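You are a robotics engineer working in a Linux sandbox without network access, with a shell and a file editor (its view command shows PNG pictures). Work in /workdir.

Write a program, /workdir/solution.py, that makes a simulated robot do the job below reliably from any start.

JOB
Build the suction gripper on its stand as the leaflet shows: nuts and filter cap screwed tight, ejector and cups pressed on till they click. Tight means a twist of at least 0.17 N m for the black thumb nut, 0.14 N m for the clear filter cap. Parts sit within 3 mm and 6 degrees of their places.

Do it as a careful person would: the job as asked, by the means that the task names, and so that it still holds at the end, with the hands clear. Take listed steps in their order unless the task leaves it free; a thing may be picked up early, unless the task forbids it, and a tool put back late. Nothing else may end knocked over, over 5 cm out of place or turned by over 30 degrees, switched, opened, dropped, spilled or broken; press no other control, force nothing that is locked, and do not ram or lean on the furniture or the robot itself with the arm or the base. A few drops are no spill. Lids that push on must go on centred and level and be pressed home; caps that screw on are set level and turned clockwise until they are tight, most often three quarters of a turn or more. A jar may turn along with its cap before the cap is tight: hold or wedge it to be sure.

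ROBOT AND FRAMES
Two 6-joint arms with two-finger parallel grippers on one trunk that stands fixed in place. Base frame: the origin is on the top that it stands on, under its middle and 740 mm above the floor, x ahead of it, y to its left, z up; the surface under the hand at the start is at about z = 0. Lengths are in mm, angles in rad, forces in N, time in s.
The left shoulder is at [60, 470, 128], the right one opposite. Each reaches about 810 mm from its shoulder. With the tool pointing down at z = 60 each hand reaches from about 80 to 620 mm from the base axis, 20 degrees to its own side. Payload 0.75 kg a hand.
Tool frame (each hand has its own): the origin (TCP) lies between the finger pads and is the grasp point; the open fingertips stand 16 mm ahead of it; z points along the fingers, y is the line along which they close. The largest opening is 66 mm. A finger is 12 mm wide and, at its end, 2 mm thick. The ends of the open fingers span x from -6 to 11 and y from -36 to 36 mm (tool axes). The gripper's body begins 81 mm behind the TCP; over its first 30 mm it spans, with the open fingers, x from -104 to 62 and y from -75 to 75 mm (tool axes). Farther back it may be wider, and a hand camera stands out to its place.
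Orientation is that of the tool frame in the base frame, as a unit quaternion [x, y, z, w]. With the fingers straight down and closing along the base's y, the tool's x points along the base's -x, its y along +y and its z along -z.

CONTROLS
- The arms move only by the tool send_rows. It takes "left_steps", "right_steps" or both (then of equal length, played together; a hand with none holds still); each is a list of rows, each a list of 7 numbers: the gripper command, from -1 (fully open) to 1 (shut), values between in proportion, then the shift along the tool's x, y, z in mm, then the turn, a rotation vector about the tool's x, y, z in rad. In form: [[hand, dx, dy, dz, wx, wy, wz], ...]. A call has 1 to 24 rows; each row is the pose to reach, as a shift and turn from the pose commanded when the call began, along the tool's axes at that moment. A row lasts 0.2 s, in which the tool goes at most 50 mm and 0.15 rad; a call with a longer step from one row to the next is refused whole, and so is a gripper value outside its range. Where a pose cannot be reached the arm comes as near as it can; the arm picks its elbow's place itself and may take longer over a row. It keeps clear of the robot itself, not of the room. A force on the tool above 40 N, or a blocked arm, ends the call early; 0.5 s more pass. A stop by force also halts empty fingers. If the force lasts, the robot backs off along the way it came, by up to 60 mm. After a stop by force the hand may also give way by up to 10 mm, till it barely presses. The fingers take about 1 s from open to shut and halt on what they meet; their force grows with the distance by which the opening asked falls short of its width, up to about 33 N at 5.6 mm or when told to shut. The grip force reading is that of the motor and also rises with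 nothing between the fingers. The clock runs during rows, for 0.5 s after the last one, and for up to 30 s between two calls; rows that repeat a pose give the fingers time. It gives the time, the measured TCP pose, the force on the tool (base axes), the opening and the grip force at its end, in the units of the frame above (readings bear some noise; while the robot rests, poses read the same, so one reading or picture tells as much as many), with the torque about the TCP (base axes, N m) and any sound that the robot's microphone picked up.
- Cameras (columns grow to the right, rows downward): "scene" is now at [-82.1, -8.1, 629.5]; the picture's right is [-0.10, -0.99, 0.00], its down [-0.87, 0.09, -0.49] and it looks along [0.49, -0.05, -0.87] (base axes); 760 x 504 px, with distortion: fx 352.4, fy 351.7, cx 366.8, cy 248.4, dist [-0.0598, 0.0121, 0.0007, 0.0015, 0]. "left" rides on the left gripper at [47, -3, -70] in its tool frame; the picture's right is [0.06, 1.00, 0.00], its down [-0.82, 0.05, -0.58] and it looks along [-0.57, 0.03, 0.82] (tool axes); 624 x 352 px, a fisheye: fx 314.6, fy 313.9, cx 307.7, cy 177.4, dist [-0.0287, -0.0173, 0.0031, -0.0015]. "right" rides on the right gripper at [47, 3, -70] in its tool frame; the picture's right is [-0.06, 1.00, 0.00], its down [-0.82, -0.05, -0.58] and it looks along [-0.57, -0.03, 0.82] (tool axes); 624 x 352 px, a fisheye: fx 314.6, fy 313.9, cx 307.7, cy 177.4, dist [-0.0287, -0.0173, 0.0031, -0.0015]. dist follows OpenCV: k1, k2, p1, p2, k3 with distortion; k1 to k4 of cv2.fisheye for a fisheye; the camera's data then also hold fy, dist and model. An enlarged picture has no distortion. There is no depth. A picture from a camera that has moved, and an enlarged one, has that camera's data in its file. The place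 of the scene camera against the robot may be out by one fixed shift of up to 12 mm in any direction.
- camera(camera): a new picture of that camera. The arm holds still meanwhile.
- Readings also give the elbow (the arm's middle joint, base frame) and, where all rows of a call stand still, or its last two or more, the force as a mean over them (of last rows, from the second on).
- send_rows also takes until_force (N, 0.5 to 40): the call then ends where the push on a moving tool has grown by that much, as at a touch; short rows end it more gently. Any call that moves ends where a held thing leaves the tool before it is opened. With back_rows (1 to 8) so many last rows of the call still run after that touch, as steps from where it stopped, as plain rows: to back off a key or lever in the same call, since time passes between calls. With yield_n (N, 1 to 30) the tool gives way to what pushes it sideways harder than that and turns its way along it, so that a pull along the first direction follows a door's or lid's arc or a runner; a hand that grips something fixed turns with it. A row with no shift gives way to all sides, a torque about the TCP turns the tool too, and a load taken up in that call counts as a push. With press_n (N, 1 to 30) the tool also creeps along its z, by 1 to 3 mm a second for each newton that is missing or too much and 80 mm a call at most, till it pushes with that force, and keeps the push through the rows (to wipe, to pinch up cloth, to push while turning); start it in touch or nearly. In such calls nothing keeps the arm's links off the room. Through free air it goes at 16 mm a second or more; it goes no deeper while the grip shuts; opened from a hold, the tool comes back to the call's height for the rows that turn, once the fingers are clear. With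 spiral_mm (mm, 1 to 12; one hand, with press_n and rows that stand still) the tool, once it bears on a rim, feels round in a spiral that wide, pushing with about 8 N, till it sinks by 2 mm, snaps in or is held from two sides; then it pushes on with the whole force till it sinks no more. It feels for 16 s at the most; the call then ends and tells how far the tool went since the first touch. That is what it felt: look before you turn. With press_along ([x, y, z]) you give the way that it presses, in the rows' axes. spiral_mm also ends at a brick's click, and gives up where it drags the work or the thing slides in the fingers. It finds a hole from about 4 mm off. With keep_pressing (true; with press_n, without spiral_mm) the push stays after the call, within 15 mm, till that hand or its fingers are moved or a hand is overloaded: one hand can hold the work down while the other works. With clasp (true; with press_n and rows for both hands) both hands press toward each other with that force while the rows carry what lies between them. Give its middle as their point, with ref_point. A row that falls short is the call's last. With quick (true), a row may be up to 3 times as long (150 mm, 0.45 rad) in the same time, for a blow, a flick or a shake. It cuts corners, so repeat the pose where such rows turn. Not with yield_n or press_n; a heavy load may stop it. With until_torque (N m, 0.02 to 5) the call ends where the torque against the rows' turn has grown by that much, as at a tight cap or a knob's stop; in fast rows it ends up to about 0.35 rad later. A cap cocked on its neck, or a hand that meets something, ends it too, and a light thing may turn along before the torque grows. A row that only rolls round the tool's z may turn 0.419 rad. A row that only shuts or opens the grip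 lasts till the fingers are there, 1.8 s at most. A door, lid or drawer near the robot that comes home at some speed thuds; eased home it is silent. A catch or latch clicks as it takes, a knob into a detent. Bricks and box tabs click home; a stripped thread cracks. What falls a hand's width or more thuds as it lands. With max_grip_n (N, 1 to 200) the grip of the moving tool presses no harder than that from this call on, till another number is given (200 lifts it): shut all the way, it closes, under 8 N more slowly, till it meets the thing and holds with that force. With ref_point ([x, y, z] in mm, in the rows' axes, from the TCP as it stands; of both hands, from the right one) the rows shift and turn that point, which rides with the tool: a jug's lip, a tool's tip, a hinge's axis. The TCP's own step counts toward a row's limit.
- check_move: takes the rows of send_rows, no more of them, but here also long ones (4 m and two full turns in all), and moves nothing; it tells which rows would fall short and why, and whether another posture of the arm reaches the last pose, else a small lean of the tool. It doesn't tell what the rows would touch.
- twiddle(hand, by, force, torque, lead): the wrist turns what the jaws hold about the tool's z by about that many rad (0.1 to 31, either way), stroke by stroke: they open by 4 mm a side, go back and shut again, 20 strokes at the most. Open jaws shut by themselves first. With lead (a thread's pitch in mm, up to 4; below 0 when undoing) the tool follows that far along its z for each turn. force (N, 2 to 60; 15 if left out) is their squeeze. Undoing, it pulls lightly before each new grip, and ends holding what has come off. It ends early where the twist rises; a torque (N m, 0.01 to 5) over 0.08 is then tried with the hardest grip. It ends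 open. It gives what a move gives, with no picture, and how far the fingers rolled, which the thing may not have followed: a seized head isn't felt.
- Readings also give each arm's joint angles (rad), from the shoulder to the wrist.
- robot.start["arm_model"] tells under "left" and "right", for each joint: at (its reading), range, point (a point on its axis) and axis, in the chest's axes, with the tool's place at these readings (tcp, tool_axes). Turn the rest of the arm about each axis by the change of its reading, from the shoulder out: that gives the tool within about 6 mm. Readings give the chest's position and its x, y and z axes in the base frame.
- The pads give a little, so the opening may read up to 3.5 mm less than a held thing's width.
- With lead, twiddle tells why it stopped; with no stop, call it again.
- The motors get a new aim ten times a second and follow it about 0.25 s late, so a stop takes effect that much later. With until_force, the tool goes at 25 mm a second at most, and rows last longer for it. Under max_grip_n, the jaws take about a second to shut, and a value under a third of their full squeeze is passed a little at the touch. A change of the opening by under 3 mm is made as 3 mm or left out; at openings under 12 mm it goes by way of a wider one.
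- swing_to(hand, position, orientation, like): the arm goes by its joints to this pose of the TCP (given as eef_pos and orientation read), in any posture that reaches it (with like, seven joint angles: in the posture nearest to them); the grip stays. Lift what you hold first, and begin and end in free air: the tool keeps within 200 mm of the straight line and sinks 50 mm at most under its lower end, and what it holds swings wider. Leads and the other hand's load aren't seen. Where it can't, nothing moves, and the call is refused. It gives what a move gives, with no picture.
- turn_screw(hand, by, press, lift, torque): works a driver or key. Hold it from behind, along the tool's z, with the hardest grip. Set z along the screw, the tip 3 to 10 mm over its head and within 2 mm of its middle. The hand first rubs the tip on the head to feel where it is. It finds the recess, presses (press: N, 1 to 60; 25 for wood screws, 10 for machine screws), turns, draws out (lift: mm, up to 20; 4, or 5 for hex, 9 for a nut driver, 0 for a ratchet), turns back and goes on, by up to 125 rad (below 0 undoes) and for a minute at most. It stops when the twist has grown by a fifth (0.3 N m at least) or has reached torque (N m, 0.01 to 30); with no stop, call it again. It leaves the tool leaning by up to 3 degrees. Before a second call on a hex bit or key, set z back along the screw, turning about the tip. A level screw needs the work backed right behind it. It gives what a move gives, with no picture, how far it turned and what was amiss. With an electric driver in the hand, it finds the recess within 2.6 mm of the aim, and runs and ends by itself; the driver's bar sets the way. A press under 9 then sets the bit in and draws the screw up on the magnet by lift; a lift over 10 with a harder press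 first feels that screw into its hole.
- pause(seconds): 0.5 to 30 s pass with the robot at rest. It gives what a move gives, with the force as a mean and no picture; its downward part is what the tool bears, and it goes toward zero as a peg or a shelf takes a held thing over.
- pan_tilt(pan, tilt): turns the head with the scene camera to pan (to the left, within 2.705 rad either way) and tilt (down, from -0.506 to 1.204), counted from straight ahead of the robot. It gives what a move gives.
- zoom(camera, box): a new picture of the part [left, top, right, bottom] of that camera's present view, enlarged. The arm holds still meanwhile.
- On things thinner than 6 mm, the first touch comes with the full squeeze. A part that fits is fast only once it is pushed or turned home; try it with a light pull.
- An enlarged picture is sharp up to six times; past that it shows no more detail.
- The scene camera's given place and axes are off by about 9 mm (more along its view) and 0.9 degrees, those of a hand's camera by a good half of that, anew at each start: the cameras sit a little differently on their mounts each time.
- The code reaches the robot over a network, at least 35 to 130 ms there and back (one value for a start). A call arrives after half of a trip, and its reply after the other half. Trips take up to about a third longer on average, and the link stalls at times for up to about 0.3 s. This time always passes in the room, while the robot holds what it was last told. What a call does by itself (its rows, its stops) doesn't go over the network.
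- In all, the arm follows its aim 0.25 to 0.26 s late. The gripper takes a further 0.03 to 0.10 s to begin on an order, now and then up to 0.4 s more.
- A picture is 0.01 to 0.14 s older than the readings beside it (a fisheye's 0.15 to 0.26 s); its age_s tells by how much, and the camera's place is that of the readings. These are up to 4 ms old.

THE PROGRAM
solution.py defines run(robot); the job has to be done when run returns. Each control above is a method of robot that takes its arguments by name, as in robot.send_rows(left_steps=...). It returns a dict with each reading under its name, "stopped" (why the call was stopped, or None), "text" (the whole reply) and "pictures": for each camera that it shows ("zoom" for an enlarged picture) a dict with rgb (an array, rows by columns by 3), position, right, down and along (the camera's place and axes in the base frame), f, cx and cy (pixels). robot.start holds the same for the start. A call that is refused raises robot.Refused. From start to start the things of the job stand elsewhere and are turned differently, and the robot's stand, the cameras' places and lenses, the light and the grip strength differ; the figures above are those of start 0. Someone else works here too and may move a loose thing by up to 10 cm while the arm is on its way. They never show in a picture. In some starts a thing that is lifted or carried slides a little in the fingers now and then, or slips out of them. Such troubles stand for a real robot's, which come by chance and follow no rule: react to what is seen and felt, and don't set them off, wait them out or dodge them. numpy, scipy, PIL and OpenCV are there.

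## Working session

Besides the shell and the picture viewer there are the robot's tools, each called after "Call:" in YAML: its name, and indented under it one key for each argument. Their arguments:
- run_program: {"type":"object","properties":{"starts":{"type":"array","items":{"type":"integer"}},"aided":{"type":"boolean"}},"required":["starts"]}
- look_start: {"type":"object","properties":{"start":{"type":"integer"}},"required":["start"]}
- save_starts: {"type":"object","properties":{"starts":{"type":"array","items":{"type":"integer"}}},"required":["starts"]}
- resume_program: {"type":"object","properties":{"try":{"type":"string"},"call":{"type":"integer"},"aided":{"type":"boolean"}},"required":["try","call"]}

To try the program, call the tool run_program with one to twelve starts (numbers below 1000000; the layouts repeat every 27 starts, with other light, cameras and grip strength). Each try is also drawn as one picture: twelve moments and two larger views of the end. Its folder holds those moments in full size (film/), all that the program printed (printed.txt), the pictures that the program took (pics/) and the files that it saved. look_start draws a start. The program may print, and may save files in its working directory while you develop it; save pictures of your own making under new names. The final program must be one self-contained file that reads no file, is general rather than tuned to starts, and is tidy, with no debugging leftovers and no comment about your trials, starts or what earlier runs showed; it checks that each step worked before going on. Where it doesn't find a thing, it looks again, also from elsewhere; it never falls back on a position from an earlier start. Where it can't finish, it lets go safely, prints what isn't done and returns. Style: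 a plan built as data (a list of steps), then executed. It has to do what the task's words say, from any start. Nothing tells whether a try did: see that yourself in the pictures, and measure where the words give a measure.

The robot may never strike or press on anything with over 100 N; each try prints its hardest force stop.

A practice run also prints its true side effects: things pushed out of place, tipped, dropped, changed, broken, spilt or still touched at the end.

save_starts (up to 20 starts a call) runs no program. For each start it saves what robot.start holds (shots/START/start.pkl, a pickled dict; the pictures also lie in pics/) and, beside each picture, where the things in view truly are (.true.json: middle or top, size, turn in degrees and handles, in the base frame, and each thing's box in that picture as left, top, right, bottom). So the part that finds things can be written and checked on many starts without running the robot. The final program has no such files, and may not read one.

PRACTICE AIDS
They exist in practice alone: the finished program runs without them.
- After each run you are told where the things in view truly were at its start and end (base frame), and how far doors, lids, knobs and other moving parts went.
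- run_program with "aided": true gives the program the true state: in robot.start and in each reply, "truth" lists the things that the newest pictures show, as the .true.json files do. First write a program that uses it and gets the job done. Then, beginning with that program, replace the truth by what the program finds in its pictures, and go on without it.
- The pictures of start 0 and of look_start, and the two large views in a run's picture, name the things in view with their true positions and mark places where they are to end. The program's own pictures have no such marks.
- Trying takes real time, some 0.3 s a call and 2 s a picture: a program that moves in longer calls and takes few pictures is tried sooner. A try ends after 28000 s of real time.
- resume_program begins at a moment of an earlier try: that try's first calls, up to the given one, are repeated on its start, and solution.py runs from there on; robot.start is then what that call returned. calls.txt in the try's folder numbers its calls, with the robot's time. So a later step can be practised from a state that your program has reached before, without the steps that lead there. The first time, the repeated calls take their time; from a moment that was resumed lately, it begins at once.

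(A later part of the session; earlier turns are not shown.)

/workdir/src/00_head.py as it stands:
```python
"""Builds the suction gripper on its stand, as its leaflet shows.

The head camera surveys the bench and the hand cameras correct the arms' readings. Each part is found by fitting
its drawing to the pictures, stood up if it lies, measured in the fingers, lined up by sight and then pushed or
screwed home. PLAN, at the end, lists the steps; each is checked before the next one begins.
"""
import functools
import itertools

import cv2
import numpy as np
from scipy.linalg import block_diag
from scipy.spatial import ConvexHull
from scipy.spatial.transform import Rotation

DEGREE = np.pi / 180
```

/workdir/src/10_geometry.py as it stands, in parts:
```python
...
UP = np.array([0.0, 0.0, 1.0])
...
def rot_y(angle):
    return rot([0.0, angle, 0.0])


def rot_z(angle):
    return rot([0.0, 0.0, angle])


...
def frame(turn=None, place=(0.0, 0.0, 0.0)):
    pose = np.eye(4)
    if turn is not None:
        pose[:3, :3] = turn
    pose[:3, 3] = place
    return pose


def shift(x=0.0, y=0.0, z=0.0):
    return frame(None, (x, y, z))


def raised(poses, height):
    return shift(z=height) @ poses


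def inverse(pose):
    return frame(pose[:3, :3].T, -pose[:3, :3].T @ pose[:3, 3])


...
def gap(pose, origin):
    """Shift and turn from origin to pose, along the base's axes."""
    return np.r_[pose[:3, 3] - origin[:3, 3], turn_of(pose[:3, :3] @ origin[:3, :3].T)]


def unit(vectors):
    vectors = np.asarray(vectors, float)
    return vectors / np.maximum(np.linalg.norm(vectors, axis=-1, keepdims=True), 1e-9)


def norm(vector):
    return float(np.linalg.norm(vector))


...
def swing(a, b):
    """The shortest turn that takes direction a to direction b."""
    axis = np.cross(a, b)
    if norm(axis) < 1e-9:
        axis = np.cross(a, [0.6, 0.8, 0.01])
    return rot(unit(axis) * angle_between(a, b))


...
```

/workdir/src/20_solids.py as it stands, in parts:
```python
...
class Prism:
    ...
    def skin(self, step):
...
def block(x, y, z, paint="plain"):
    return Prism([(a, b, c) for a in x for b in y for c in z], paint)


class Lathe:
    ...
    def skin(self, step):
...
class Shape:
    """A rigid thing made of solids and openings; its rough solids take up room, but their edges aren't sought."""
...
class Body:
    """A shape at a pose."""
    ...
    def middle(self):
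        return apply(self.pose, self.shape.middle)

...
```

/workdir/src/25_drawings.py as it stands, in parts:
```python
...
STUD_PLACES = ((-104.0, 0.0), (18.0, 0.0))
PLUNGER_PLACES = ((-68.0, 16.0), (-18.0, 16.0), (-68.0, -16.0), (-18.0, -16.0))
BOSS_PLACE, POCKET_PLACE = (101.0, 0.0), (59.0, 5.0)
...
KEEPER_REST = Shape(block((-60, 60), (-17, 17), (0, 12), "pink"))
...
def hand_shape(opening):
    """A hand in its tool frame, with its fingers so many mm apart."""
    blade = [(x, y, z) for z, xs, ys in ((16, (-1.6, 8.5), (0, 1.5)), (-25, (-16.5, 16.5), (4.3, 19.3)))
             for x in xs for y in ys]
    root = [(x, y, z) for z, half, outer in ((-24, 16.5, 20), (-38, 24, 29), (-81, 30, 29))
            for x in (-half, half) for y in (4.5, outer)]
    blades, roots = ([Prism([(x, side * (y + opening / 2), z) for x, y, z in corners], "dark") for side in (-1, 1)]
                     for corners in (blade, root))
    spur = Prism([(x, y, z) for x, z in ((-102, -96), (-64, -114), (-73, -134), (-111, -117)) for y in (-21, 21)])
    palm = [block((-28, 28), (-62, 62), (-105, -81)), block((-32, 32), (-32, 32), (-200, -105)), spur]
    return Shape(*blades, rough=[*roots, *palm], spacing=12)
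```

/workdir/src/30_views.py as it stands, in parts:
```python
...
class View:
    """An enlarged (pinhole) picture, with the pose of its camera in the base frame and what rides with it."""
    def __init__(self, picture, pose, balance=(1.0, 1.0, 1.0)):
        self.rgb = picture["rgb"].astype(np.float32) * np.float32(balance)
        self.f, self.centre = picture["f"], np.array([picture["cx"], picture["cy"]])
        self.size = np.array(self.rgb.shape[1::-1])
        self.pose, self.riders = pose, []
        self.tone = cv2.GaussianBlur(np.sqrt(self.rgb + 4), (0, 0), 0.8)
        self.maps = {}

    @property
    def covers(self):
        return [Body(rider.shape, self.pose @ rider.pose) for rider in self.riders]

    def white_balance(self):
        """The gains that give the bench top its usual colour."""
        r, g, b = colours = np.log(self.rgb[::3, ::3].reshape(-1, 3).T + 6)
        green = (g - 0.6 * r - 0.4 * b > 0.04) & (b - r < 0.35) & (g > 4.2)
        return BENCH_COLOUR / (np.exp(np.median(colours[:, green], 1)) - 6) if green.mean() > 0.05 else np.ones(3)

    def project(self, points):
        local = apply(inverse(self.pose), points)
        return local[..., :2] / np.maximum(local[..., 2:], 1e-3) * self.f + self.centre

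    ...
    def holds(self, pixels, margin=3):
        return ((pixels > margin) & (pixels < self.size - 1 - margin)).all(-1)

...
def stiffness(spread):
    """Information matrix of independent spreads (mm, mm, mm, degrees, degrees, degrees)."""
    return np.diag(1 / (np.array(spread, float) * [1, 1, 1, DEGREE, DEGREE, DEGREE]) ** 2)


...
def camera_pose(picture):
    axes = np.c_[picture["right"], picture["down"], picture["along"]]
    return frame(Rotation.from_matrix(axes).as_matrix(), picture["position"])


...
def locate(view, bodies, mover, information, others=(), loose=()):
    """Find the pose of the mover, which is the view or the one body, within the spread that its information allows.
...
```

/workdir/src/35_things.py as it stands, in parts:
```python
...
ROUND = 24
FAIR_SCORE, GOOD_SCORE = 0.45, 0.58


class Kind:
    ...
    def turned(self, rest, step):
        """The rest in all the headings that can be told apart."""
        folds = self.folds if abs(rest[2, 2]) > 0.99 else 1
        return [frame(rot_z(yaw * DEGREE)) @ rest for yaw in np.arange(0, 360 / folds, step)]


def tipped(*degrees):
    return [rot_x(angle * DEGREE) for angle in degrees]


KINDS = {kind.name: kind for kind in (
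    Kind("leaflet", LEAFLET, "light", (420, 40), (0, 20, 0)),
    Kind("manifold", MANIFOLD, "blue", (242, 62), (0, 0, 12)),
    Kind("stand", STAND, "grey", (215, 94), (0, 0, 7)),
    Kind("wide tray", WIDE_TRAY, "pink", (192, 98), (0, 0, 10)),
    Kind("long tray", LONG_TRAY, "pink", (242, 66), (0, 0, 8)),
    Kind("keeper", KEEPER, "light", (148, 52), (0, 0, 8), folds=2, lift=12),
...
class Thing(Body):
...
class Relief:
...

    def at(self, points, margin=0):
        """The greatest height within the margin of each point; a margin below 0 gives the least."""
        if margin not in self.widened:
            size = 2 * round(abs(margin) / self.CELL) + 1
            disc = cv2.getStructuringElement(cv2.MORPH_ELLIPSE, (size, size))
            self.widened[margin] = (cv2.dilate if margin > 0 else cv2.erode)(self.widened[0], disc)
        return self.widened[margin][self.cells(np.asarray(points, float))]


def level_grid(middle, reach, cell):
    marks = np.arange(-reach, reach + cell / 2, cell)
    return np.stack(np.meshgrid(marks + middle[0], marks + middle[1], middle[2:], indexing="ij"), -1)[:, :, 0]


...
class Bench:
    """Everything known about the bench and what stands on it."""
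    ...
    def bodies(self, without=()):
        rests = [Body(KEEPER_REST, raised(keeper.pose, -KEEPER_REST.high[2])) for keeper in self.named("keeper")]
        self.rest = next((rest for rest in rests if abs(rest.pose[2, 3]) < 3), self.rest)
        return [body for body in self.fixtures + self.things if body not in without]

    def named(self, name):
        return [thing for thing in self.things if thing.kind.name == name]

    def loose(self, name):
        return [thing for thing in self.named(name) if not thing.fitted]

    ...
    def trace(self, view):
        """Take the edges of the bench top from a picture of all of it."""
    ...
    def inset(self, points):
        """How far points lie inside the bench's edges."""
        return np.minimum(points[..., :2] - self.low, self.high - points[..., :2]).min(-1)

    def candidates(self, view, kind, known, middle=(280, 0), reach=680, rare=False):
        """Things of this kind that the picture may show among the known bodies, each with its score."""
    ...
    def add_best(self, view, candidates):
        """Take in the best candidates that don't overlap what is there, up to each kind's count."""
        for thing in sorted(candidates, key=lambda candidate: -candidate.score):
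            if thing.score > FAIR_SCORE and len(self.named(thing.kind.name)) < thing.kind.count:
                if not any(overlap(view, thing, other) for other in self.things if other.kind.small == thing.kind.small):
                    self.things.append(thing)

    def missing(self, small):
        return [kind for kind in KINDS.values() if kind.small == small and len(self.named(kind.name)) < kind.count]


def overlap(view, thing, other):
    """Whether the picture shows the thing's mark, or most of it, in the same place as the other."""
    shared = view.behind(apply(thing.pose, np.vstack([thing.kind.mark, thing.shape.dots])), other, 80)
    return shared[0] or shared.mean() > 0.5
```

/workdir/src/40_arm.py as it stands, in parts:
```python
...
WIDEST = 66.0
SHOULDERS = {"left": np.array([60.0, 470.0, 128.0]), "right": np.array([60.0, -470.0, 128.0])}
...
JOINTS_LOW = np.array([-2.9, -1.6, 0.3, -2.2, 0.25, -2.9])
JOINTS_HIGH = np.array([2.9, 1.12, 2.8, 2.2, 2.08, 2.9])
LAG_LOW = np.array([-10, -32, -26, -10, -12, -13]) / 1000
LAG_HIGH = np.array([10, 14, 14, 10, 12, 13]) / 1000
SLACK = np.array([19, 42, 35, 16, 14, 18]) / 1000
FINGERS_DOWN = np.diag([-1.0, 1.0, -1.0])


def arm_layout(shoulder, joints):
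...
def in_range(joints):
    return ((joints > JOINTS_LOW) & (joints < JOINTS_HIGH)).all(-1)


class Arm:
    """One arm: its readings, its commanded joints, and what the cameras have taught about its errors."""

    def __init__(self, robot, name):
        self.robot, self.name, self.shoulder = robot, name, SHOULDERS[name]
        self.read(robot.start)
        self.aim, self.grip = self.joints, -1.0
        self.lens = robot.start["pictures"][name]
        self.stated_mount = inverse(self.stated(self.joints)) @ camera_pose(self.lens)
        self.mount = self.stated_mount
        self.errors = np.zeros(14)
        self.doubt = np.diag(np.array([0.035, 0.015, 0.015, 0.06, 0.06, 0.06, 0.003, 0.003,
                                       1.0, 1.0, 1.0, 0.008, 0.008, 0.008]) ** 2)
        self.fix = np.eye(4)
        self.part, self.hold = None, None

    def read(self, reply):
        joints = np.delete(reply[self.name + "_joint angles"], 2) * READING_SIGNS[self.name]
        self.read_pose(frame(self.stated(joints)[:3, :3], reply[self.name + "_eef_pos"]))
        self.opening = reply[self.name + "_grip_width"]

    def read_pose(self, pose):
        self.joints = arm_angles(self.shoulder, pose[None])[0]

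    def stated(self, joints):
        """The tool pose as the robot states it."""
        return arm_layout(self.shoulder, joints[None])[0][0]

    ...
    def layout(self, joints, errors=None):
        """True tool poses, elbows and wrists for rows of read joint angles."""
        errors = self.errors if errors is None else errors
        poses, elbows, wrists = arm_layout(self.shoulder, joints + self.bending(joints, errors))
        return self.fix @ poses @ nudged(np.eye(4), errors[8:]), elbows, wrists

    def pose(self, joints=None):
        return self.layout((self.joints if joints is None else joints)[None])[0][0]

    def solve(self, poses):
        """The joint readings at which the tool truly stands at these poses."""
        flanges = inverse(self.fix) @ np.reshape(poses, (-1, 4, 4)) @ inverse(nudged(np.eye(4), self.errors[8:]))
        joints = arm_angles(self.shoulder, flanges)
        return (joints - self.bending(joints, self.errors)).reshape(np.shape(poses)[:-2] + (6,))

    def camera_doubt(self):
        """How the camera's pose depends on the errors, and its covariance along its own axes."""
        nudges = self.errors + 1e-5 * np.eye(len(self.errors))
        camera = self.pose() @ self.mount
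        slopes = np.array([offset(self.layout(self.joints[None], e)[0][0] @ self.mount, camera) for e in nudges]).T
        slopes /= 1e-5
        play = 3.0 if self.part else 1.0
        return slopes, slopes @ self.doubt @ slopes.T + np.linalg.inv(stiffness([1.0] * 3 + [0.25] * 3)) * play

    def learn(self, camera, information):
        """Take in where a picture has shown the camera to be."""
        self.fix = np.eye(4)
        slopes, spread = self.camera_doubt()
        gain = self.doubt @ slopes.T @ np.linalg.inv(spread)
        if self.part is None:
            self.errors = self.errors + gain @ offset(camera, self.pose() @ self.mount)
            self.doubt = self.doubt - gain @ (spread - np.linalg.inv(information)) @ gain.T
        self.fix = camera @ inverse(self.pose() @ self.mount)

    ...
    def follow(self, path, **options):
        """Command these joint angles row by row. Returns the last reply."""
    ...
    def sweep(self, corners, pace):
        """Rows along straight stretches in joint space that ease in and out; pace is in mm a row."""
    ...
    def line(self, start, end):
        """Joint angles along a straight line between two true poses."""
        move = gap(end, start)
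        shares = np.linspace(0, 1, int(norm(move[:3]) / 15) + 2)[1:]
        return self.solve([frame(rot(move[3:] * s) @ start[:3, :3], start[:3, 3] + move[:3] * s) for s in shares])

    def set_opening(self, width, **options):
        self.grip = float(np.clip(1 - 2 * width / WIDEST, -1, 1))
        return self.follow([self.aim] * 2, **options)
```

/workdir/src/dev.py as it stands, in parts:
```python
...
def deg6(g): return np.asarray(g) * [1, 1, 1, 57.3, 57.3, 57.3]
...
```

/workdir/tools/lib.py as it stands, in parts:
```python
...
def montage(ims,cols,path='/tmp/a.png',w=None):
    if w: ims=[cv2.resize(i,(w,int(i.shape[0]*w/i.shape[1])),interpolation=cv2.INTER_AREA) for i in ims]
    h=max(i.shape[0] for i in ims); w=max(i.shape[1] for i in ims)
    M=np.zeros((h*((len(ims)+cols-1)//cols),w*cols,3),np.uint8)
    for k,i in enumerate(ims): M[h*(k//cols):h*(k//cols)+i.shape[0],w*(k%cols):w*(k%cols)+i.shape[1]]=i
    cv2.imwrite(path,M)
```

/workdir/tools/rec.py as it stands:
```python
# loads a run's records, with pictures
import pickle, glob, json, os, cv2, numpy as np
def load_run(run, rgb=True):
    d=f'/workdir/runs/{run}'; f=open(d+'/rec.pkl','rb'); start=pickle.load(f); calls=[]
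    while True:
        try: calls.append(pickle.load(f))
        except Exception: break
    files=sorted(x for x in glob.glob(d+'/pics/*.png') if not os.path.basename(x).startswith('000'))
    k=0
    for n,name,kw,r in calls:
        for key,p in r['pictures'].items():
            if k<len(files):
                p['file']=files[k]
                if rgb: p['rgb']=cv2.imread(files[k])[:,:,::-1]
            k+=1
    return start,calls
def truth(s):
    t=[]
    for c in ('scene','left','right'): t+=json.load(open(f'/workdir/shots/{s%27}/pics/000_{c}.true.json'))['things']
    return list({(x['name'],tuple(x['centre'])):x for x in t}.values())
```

```bash
cd /workdir; python3 - <<'E'
p='src/35_things.py'; s=open(p).read()
s=s.replace('''        rests = [Body(KEEPER_REST, raised(keeper.pose, -KEEPER_REST.high[2])) for keeper in self.named("keeper")]
        self.rest = next((rest for rest in rests if abs(rest.pose[2, 3]) < 3), self.rest)
''','')
s=s.replace('''FAIR_SCORE, GOOD_SCORE = 0.45, 0.58
''','''FAIR_SCORE, GOOD_SCORE = 0.45, 0.58
BACKBOARD = 130
''')
s=s.replace('''        return [frame(rot_z(yaw * DEGREE)) @ rest for yaw in np.arange(0, 360 / folds, step)]
''','''        return [frame(rot_z(yaw * DEGREE)) @ rest for yaw in np.arange(0, 360 / folds, step)]

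    def like(self, pose, other):
        """Of the poses that look the same as this one, the nearest to the other."""
        turn = pose[:3, :3].T @ other[:3, :3]
        spin, step = np.arctan2(turn[1, 0] - turn[0, 1], turn[0, 0] + turn[1, 1]), 2 * np.pi / self.folds
        return pose @ frame(rot_z(spin if self.folds == ROUND else round(spin / step) * step))

    def squared(self, pose):
        """A pose that looks the same; a round thing's y axis is made level."""
        side = np.cross(UP, pose[:3, 2]) if abs(pose[2, 2]) < 0.995 else np.array([0.0, 1.0, 0.0])
        return self.like(pose, frame(swing(pose[:3, 1], unit(side)) @ pose[:3, :3])) if self.folds == ROUND else pose
''')
old=s[s.index('    def at(self, points, margin=0):'):s.index('def level_grid')]
s=s.replace(old,'''    def grown(self, margin):
        """The greatest height within the margin of each cell; a margin below 0 gives the least."""
        if margin not in self.widened:
            size = 2 * round(abs(margin) / self.CELL) + 1
            disc = cv2.getStructuringElement(cv2.MORPH_ELLIPSE if size < 30 else cv2.MORPH_RECT, (size, size))
            self.widened[margin] = (cv2.dilate if margin > 0 else cv2.erode)(self.widened[0], disc)
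        return self.widened[margin]

    def at(self, points, margin=0):
        return self.grown(margin)[self.cells(points)]


''')
s=s.replace('''    def missing(self, small):
        return [kind for kind in KINDS.values() if kind.small == small and len(self.named(kind.name)) < kind.count]
''','''    def missing(self, small):
        return [kind for kind in KINDS.values() if kind.small == small and len(self.named(kind.name)) < kind.count]

    def find_large(self, view):
        for kind in self.missing(small=False):
            self.add_best(view, self.candidates(view, kind, self.bodies()))

    def find_small(self, view, **region):
        for rare in (False, True):
            self.add_best(view, [thing for kind in self.missing(small=True)
                                 for thing in self.candidates(view, kind, self.bodies(), rare=rare, **region)])
''')
open(p,'w').write(s)

p='src/25_drawings.py'; s=open(p).read()
s=s.replace('''    palm = [block((-28, 28), (-62, 62), (-105, -81)), block((-32, 32), (-32, 32), (-200, -105)), spur]
    return Shape(*blades, rough=[*roots, *palm], spacing=12)
''','''    palm = [block((-28, 28), (-66, 66), (-105, -81)), block((-32, 32), (-32, 32), (-200, -105)), spur]
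    return Shape(*blades, rough=[*roots, *palm], spacing=16)


@functools.cache
def hand_points(opening):
    """Points on the fingers' blades, and on the rest of the hand with its camera."""
    solids = [*hand_shape(opening).solids, block((32, 62), (-14, 14), (-105, -62))]
    return (np.vstack([solid.skin(step) for solid in group]).astype(np.float32)
            for group, step in ((solids[:2], 5), (solids[2:], 18)))
'''.replace('''    return (np.vstack([solid.skin(step) for solid in group]).astype(np.float32)
            for group, step in ((solids[:2], 5), (solids[2:], 18)))''','''    return [np.vstack([solid.skin(step) for solid in group]) for group, step in ((solids[:2], 5), (solids[2:], 18))]'''))
open(p,'w').write(s)

p='src/40_arm.py'; s=open(p).read()
s=s.replace('''FINGERS_DOWN = np.diag([-1.0, 1.0, -1.0])
''','''FINGERS_DOWN = np.diag([-1.0, 1.0, -1.0])
WIDE, CLOSE = 0.096, 0.212
''')
s=s.replace('''        self.lens = robot.start["pictures"][name]
        self.stated_mount = inverse(self.stated(self.joints)) @ camera_pose(self.lens)
        self.mount = self.stated_mount
''','''        self.stated_mount = inverse(self.stated(self.joints)) @ camera_pose(robot.start["pictures"][name])
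        self.mount, self.balance = self.stated_mount, np.ones(3)
''')
s=s.replace('''        play = 3.0 if self.part else 1.0
''','''        play = 4.0 if self.laden else 1.0
''')
s=s.replace('''        if self.part is None:
            self.errors''','''        if not self.laden:
            self.errors''')
s=s.replace('''    def read(self, reply):''','''    @property
    def laden(self):
        return self.part is not None and not self.part.kind.small

    def read(self, reply):''')
old=s[s.index('    def set_opening'):]
s=s.replace(old,'''    def glide(self, pose, pace=6, **options):
        """Go straight to a true pose; each joint's command leads it by what its friction takes."""
        path = self.line(self.pose(), pose)
        ways, lag = path[-1] - self.joints, self.aim - self.joints
        turning = (ways * (lag - (LAG_LOW + LAG_HIGH) / 2) < 0) & (np.abs(ways) > 0.004)
        lag = lag + turning * np.sign(ways) * 0.75 * SLACK
        rows = self.sweep([self.joints + lag, *(path + lag)], pace)
        return self.follow([*rows, rows[-1]], **options)

    def settle(self, pose, within=0.7):
        """Come down on a true pose till it is met, with every joint bearing the way it does when the tool sinks."""
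        goal = self.solve(pose)
        rise = self.solve(raised(pose, 12)) - goal
        back = np.where(rise < 0, -1, 1) * np.maximum(np.abs(rise), SLACK)
        aim = goal + 0.85 * np.where(back > 0, LAG_LOW, LAG_HIGH)
        for gain in (1.0, 0.7, 0.5, 0.5, 0.5):
            way = self.sweep([aim + back], 15) if gain == 1 else [aim + back]
            self.follow([*way, *(aim + back * share for share in (1, 0.75, 0.5, 0.25, 0))])
            note('   settle', deg6(gap(self.pose(), pose)))  #DEV
            if norm(gap(self.pose(), pose) * [1, 1, 0.3, 40, 40, 20]) < within:
                break
            aim = self.aim + gain * (goal - self.joints)

    def set_opening(self, width, **options):
        self.grip = grip_for(width)
        return self.follow([self.aim] * 2, **options)

    def look(self, trim):
        """An enlarged picture from the hand's camera, with this share cut off at either side."""
        height, width = self.robot.start["pictures"][self.name]["rgb"].shape[:2]
        box = [round(trim * width), 0, round((1 - trim) * width), height]
        picture = self.robot.zoom(camera=self.name, box=box)["pictures"]["zoom"]
        self.read_pose(camera_pose(picture) @ inverse(self.stated_mount))
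        view = View(picture, self.pose() @ self.mount, self.balance)
        view.riders = [Body(hand_shape(round(self.opening)), inverse(self.mount))]
        if self.part:
            self.part.pose = self.pose() @ self.hold
        return view

    def calibrate(self):
        """Find the camera's colour cast, and its place on the hand from where it sees the open fingers."""
        self.balance = np.ones(3)
        self.balance = self.look(WIDE).white_balance()
        view = self.look(WIDE)
        view.pose, view.riders = self.stated_mount, []
        fingers = Body(hand_shape(round(self.opening)), np.eye(4))
        result, _ = locate(view, [fingers], view, stiffness((5.5, 5.5, 5.5, 0.5, 0.5, 0.5)))
        note('mount', self.name, result, deg6(gap(view.pose, self.stated_mount)), self.balance)  #DEV
        if result > GOOD_SCORE:
            self.mount = view.pose
        return result > GOOD_SCORE
''')
s=s.replace('''class Arm:''','''def grip_for(width):
    return float(np.clip(1 - 2 * width / WIDEST, -1, 1))


class Arm:''')
open(p,'w').write(s)
E
cat > src/45_grips.py <<'E'
# ---------------------------------------------------------------- ways to hold the parts, and routes to their seats

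PAD_X = 3.0
PICK_PLAY, RELEASE_PLAY = 4.5, 3.5
HOVER = 55.0
CROWDING = ((16, 0.1), (10, 0.3), (6, 0.8), (4, 2.0), (2, 5.0), (0, np.inf))
RELAY_COST = 3.5
SHARED_SPOT = np.array([170.0, 0.0])

# For each part: how far it sinks from the first touch to its seat, and its holds. A hold is the height of the point
# between the pads, how far that point lies along the tool's z, the width there, the heading of the line along which
# the fingers close, the greatest lean of the fingers against the part (degrees), and a cost.
HANDLING = {
    "manifold": (15, [(10, 9, 56, 0, 30, 0)]),
    "plunger": (12, [(36, 6, 9.6, 0, 180, 0), (23, 13, 10, 0, 180, 2)]),
    "keeper": (40, [(4, 11, 52, 0, 30, 0), (4, 14, 52, 0, 8, 2)]),
    "nut": (15, [(10, 9.5, 23.4, 0, 180, 0), (10, 12, 23.4, 0, 180, 0.7)]),
    "filter": (12, [(13, 8, 14, 0, 180, 0), (12, 13, 14, 0, 180, 1)]),
    "cap": (30, [(23, 6, 30.6, 0, 180, 0), (23, 11, 30.6, 0, 180, 0.7)]),
    "ejector": (8, [(24, 8, 40, 0, 180, 0), (24, 12, 40, 0, 180, 0.5), (28, 10, 18, 90, 60, 0.3)]),
    "cup": (9, [(17, 8, 21, 0, 180, 0), (17, 11.5, 21, 0, 180, 0.5)])}

Move = collections.namedtuple("Move", "cost arm thing grip width destination")


@functools.cache
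def grips_of(kind):
    """Tool poses in the part's frame, by hold and by spin about its axis, with each hold's width and cost."""
    grips = []
    for height, depth, width, yaw, lean, cost in HANDLING[kind.name][1]:
        leans = [angle for angle in np.arange(-180, 180, 7.5) if abs(angle) <= lean]
        for angle, flip in itertools.product(leans, (0, np.pi) if kind.folds == 1 else (0,)):
            turn = rot_z(yaw * DEGREE) @ rot_y(angle * DEGREE) @ FINGERS_DOWN @ rot_z(flip)
            grips.append((frame(turn, UP * height - turn @ (PAD_X, 0, depth)), width, cost))
    tools, widths, costs = map(np.array, zip(*grips))
    spins = np.array([frame(rot_z(2 * np.pi * k / kind.folds)) for k in range(kind.folds)])
    return spins @ tools[:, None], widths, costs


def crowding(relief, poses, points, wider, under):
    """For each pose, a cost that grows as its points come near what stands on the bench."""
    world = points @ poses[:, :3, :3].transpose(0, 2, 1) + poses[:, None, :3, 3]
    cells, costs = relief.cells(world), np.zeros(len(poses))
    for margin, cost in CROWDING:
        costs[(relief.grown(margin + wider)[cells] > world[..., 2] - under).any(1)] = cost
    return costs


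def hand_crowding(relief, tools, opening, spare=0):
    blades, body = hand_points(round(opening))
    return np.maximum(crowding(relief, tools, blades, spare, 1.5 + spare), crowding(relief, tools, body, 6, 6 + spare))


def arm_strain(relief, arm, joints):
    """For each posture, a cost that grows near the end of the reach; infinite out of range or in collision."""
    _, elbows, wrists = arm.layout(joints)
    forearm = np.linspace(elbows, wrists, 6, axis=1)
    blocked = (relief.at(forearm, 56) > forearm[..., 2] - 50).any(1) | ~in_range(joints)
    cramped = np.minimum(joints - JOINTS_LOW, JOINTS_HIGH - joints) / [0.2, 0.1, 0.5, 0.3, 0.3, 0.3]
    return np.where(blocked, np.inf, (np.clip(1 - cramped, 0, 1) ** 2).sum(1) * 1.5)


def grip_costs(relief, arms, kind, pose, play, headroom=HOVER):
    """What it costs each arm to take the part at this pose by each of its grips."""
    grips, widths, _ = grips_of(kind)
    tools = pose @ grips
    tilt, roll = np.arccos(np.clip(-tools[..., 2, 2], -1, 1)) / DEGREE, np.abs(tools[..., 2, 1]) / DEGREE
    common = np.where((tilt < 62) & (roll < 22), (tilt / 50) ** 2 + (roll / 12) ** 2, np.inf)
    for width in set(widths):
        chosen = np.isfinite(common) & (widths == width)[:, None]
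        common[chosen] += hand_crowding(relief, tools[chosen], min(width + 2 * play, WIDEST))
    costs, chosen = np.array([common] * len(arms)), np.isfinite(common)
    for row, arm in zip(costs, arms if chosen.any() else ()):
        row[chosen] += np.max([arm_strain(relief, arm, arm.solve(raised(tools[chosen], h))) for h in (0, headroom)], 0)
    return costs


def free_spots(bench, relief, radius, count=4):
    """Bare places, well apart, where both arms have the best chance of reaching a part."""
    grid = level_grid((240, 0, 0), 340, 10).reshape(-1, 3)
    room = np.sum([(relief.at(grid, round(radius) + rim) < 1) for rim in (14, 30, 46, 62)], 0)
    costs = np.linalg.norm(grid[:, :2] - SHARED_SPOT, axis=1) / 70 - room
    spots = []
    for k in np.argsort(costs):
        if room[k] and bench.inset(grid[k]) > 90 and all(norm(grid[k] - spot) > 70 for spot in spots):
            spots.append(grid[k])
            if len(spots) == count:
                break
    return spots


def relay_poses(bench, relief, kind):
    turns = [turn for rest in kind.rests for turn in kind.turned(rest, 30)]
    return [kind.squared(shift(*spot) @ turn) for spot in free_spots(bench, relief, kind.shape.radius) for turn in turns]


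def first_move(bench, arms, thing, seat, failures, relays):
    """The first move of the cheapest way to bring the thing to its seat, by way of relays on the bench if asked."""
    kind, relief = thing.kind, bench.relief([thing])
    grips, widths, hold_costs = grips_of(kind)
    thing.pose = kind.squared(thing.pose)
    picks = grip_costs(relief, arms, kind, thing.pose, PICK_PLAY) + hold_costs[:, None]
    for tool in failures:
        misses = np.linalg.norm((thing.pose @ grips - tool)[..., :3, :] * [60, 60, 60, 1], axis=(2, 3))
        picks += 2 * np.exp(-(misses / 40) ** 2)
    ends = [seat] + (relay_poses(bench, relief, kind) if relays else [])
    tables = [grip_costs(relief, arms, kind, seat, RELEASE_PLAY, HANDLING[kind.name][0] + 25)]
    tables += [grip_costs(relief, arms, kind, pose, PICK_PLAY) for pose in ends[1:]]
    best = np.array([table.min(2) for table in tables])
    links = (best[:, None] + best[None] + hold_costs).min((2, 3)) + RELAY_COST
    onward = np.r_[0, links[1:, 0]]
    onward = np.minimum(onward, (links + onward).min(1))
    totals = picks.min(2) + best + onward[:, None, None]
    end, side, hold = np.unravel_index(totals.argmin(), totals.shape)
    grip, last = (grips[hold, table[side, hold].argmin()] for table in (picks, tables[end]))
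    destination = ends[end] @ last @ inverse(grip)
    return Move(totals.min(), arms[side], thing, grip, widths[hold], destination), end == 0


def route(relief, arm, pose):
    """Joint angles at the corners of the best clear way to a true pose, or None."""
    start, ends, ways = arm.pose(), np.array([arm.joints, arm.solve(pose)]), []
    for height, tucked in itertools.product((0, 130, 180, 240, 320), (False, True)):
        tops = arm.solve([raised(end, max(height - end[2, 3], 0)) for end in (start, pose)])
        tops = np.where(in_range(tops)[:, None], tops, ends)
        inner = arm.solve(frame(FINGERS_DOWN, arm.shoulder * [1, 1, 0] + (300, 0, max(height, 130))))
        hubs = np.where([1, 0, 0, 0, 0, 1], tops, inner) if tucked else []
        corners = np.array([ends[0], tops[0], *hubs, tops[1], ends[1]])
        joints = np.vstack([np.linspace(a, b, int(np.abs(b - a).max() / 0.04) + 2) for a, b in zip(corners, corners[1:])])
        tools = arm.layout(joints)[0]
        away = np.min([np.linalg.norm(tools[:, :2, 3] - end[:2, 3], axis=1) for end in (start, pose)], 0) > 25
        costs = np.zeros(len(tools))
        for spare, chosen, worst in ((0, away | True, 40), (14, away, 3)):
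            near = hand_crowding(relief, tools[chosen], arm.opening, spare)
            if arm.part:
                near += crowding(relief, tools[chosen] @ arm.hold, arm.part.shape.dots, spare, spare - 2)
            costs[chosen] += np.minimum(near, worst)
        costs += 40 * np.isinf(arm_strain(relief, arm, joints))
        ways.append((costs.sum() + 0.03 * len(joints), corners[1:]))
    return min(ways, key=lambda way: way[0])
E
sed -i 's/^import functools/import collections\nimport functools/' src/00_head.py
cat > tools/p1.py <<'E'
# offline planner test on the surveyed layouts
exec(open('/workdir/tools/lib.py').read()); exec(open('/workdir/tools/rec.py').read())
def note(*a): pass
class Fake:
    def __init__(s,start): s.start=start
SEATS=[('manifold',(0,0,0))]+[('plunger',(*p,8)) for p in PLUNGER_PLACES]+[('keeper',(-43,0,23))]+[('nut',(*p,31)) for p in STUD_PLACES]+[('filter',(*BOSS_PLACE,28)),('cap',(*BOSS_PLACE,20)),('ejector',(59,0,12))]+[('cup',(*p,54)) for p in sorted(PLUNGER_PLACES)]
for s in map(int,sys.argv[1:]):
    st,C=load_run(f'013_start{s}',False); arms=[Arm(Fake(st),h) for h in SHOULDERS]
    p=pickle.load(open(f'/tmp/mos{s}.pkl','rb')); pose,T,o=pickle.load(open(f'/tmp/sv{s}.pkl','rb'))
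    B=Bench(); v=View(p,pose); B.trace(View(p,pose,v.white_balance())); B.things=[Thing(KINDS[n],q) for n,q in T]
    base=raised(B.named('stand')[0].pose,28); t0=time.process_time(); out=[]
    for name,place in SEATS:
        seat=base@shift(*place); txt=name[:4]+':'
        for k in range(4):
            ms=[first_move(B,arms,t,seat,[],False) for t in B.loose(name)]; m,final=min(ms,key=lambda m:m[0].cost)
            if m.cost>RELAY_COST+1.5:
                ms=[first_move(B,arms,t,seat,[],True) for t in B.loose(name)]; m,final=min(ms,key=lambda m:m[0].cost)
            tl=lambda T:np.degrees(np.arccos(np.clip(-T[2,2],-1,1)))
            a=m.arm; a.joints=a.solve(frame(FINGERS_DOWN,(380,430 if a.name=='left' else -400,250)))
            c1=route(B.relief(),a,raised(m.thing.pose@m.grip,HOVER))[0]; a.joints=a.solve(raised(m.thing.pose@m.grip,HOVER)); a.part,a.hold=m.thing,inverse(m.grip); a.opening=m.width
            c2=route(B.relief([m.thing]),a,raised(m.destination@m.grip,HANDLING[name][0]+25))[0]; a.part=None
            txt+=' %s%.1f(%d>%d)'%(a.name[0].upper(),m.cost,tl(m.thing.pose@m.grip),tl(m.destination@m.grip))+('[%.0f,%.0f]'%(c1,c2) if max(c1,c2)>6 else '')
            if not np.isfinite(m.cost): txt+=' NONE'+str(m.thing.middle.round()); m.thing.pose=seat; m.thing.fitted=True; break
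            m.thing.pose=m.destination
            if final: m.thing.fitted=True; break
        out.append(txt)
    print(s,' | '.join(out),'%.1fs'%(time.process_time()-t0))
E
python3 tools/p1.py 0 1 2 3 4 5 6 8 9 11 12 13
```

```text
0 mani: L0.1(7>7) | plun: L0.2(14>14) | plun: R0.1(7>7) | plun: R0.4(15>14) | plun: L0.5(22>22) | keep: L0.3(0>0) | nut: L0.2(0>0) | nut: R0.1(7>7) | filt: R0.3(0>0) | cap: R0.1(7>7) | ejec: R6.7(14>14) R2.4(45>45) | cup: L2.1(35>52) | cup: L2.4(27>60) | cup: R5.2(1>1) R1.6(43>45) | cup: L5.7(9>9) L2.1(43>45) 11.1s
1 mani: L0.0(0>0) | plun: L0.0(0>0) | plun: R0.0(7>7) | plun: R0.4(15>14) | plun: R0.2(7>7) | keep: L0.3(0>0) | nut: R2.0(22>22) | nut: Linf(179>179)[2436,4904] NONE[317.   6.  19.] | filt: R0.3(0>0) | cap: R0.1(0>0) | ejec: R6.5(7>7) R2.4(45>44) | cup: R5.8(9>9) R1.7(43>44) | cup: R6.2(17>16) L1.9(42>45) | cup: R10.8(5>5) R1.7(43>45) | cup: Linf(91>179)[367,3015] NONE[ 201. -162.   10.] 17.8s
2 mani: L0.3(0>0) | plun: L0.0(0>0) | plun: R0.1(7>7) | plun: L0.2(14>14) | plun: R0.0(7>7) | keep: L0.3(0>0) | nut: L0.1(0>0) | nut: R0.1(0>0) | filt: R0.4(0>0) | cap: R0.1(0>0) | ejec: R3.1(37>52) | cup: L2.1(35>52) | cup: R4.5(27>60) | cup: R5.6(2>1) R2.0(43>44) | cup: Linf(91>179)[843,4065] NONE[280.  39.  21.] 8.9s
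3 mani: L0.1(7>7) | plun: R0.0(0>0) | plun: L0.0(7>7) | plun: R0.1(7>7) | plun: R0.6(22>22) | keep: L0.3(0>0) | nut: R0.3(7>7) | nut: R0.4(0>0) | filt: R0.3(7>7) | cap: R0.1(0>0) | ejec: R3.6(37>52) | cup: R1.7(42>45) | cup: L2.5(43>45) | cup: R2.6(42>44) | cup: Linf(91>179)[1434,4102] NONE[ 283. -353.   12.] 6.5s
4 mani: L0.8(0>0) | plun: R0.2(14>14) | plun: R0.0(0>0) | plun: R0.2(7>7) | plun: R0.0(0>0) | keep: L0.1(0>0) | nut: L0.1(0>0) | nut: R0.1(0>0) | filt: R0.3(0>0) | cap: R0.1(0>0) | ejec: R7.3(15>14) R3.0(52>37) | cup: L0.1(0>0) | cup: R1.9(42>45) | cup: R2.9(27>60) | cup: Linf(92>179)[2398,5480] NONE[257.  10.  10.] 7.6s
5 mani: L0.2(0>0) | plun: L0.0(0>0) | plun: R0.0(0>0) | plun: R0.0(7>7) | plun: R0.0(7>7) | keep: L0.1(0>0) | nut: R0.8(14>14) | nut: Linf(179>179)[2182,4242] NONE[264. -38.  18.] | filt: R0.3(0>0) | cap: R0.8(14>14) | ejec: R0.0(0>0) | cup: R1.6(42>45) | cup: R2.4(42>45) | cup: R2.1(35>52) | cup: R6.1(9>9) R2.4(35>52) 8.1s
6 mani: L0.0(7>7) | plun: L0.0(0>0) | plun: L0.0(0>0) | plun: R0.6(22>22) | plun: R0.4(15>14) | keep: L0.3(0>0) | nut: R1.9(22>22) | nut: Linf(179>179)[2348,4908] NONE[308.  -4.  18.] | filt: R0.3(0>0) | cap: R0.2(0>0) | ejec: R6.5(7>7) R2.4(45>45) | cup: R1.6(43>44) | cup: R3.2(28>60) | cup: R5.8(16>16) R2.0(42>45) | cup: Linf(92>179)[893,3543] NONE[ 321. -286.   10.] 10.8s
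8 mani: L0.1(7>7) | plun: L0.3(7>7) | plun: R0.0(7>7) | plun: R0.4(14>14) | plun: R0.2(7>7) | keep: L0.3(0>0) | nut: L0.1(0>0) | nut: L0.1(0>0) | filt: R0.3(0>0) | cap: R0.1(0>0) | ejec: R6.5(0>0) R2.4(45>44) | cup: L2.4(43>44) | cup: L5.4(2>1) L1.9(43>45) | cup: R6.2(17>16) R2.0(42>45) | cup: L8.5(52>39) R2.4(35>52) 13.2s
9 mani: L0.4(14>14) | plun: L0.0(0>0) | plun: R0.0(0>0) | plun: R0.3(14>15) | plun: R0.2(7>7) | keep: L0.3(0>0) | nut: L0.1(7>7) | nut: R0.1(0>0) | filt: R0.3(0>0) | cap: R0.1(0>0) | ejec: R3.4(29>60) | cup: R1.8(42>44) | cup: R3.2(35>52) | cup: R3.7(27>60) | cup: R5.4(2>1) R1.8(43>44) 7.3s
11 mani: L0.3(7>7) | plun: L0.0(0>0) | plun: L0.0(0>0) | plun: L0.0(0>0) | plun: R0.0(7>7) | keep: L0.3(0>0) | nut: R2.0(22>22) | nut: R0.2(0>0) | filt: R0.3(0>0) | cap: R0.1(0>0) | ejec: Linf(90>179)[1273,3547] NONE[ 323. -366.   11.] | cup: R4.0(42>44) | cup: L5.3(9>9) L1.7(43>45) | cup: R6.7(24>24) L1.7(42>44) | cup: Linf(91>179)[793,3452] NONE[ 341. -134.   10.] 12.3s
12 mani: L0.0(0>0) | plun: R0.4(22>22) | plun: R0.1(7>7) | plun: L0.4(22>22) | plun: R8.4(3>59) | keep: L0.3(0>0) | nut: R1.9(22>22) | nut: R0.8(0>0) | filt: R0.3(0>0) | cap: R0.1(0>0) | ejec: R3.1(29>60) | cup: R1.7(42>45) | cup: R2.7(28>60) | cup: R2.8(28>59) | cup: R6.3(16>16) L2.1(42>44) 7.1s
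13 mani: L0.2(0>0) | plun: L0.0(0>0) | plun: R0.1(7>7) | plun: R0.4(15>14) | plun: R0.2(7>7) | keep: L0.4(0>0) | nut: R1.9(22>22) | nut: L6.2(15>14) R1.7(45>44) | filt: R0.3(0>0) | cap: R0.1(0>0) | ejec: R2.7(44>44) | cup: R4.0(27>59) | cup: R5.8(2>1) L2.0(43>45) | cup: R7.2(35>52) | cup: Linf(92>179)[583,3214] NONE[ 282. -374.   10.] 12.5s
```

```bash
cd /workdir; cat > /tmp/crop.py <<'E'
exec(open('/workdir/tools/lib.py').read()); exec(open('/workdir/tools/rec.py').read())
cases=[(1,(317,6,19)),(1,(201,-162,10)),(2,(280,39,21)),(3,(283,-353,12)),(4,(257,10,10)),(5,(264,-38,18)),(6,(308,-4,18)),(6,(321,-286,10)),(11,(323,-366,11)),(11,(341,-134,10)),(13,(282,-374,10)),(12,None)]
ims=[]
for s,pt in cases:
    p=pickle.load(open(f'/tmp/mos{s}.pkl','rb')); pose,T,o=pickle.load(open(f'/tmp/sv{s}.pkl','rb')); v=View(p,pose)
    if pt is None: pt=[q[:3,3] for n,q in T if n=='plunger' and q[2,2]<0.9][0]
    u=v.project(np.array(pt,float)).astype(int); im=cv2.resize(p['rgb'][u[1]-95:u[1]+95,u[0]-120:u[0]+120,::-1],None,fx=1.6,fy=1.6,interpolation=cv2.INTER_CUBIC)
    cv2.putText(im,str(s),(5,25),0,0.9,(0,0,255),2); ims.append(im)
montage(ims,4)
E
python3 /tmp/crop.py
```

```text
(no output)
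```

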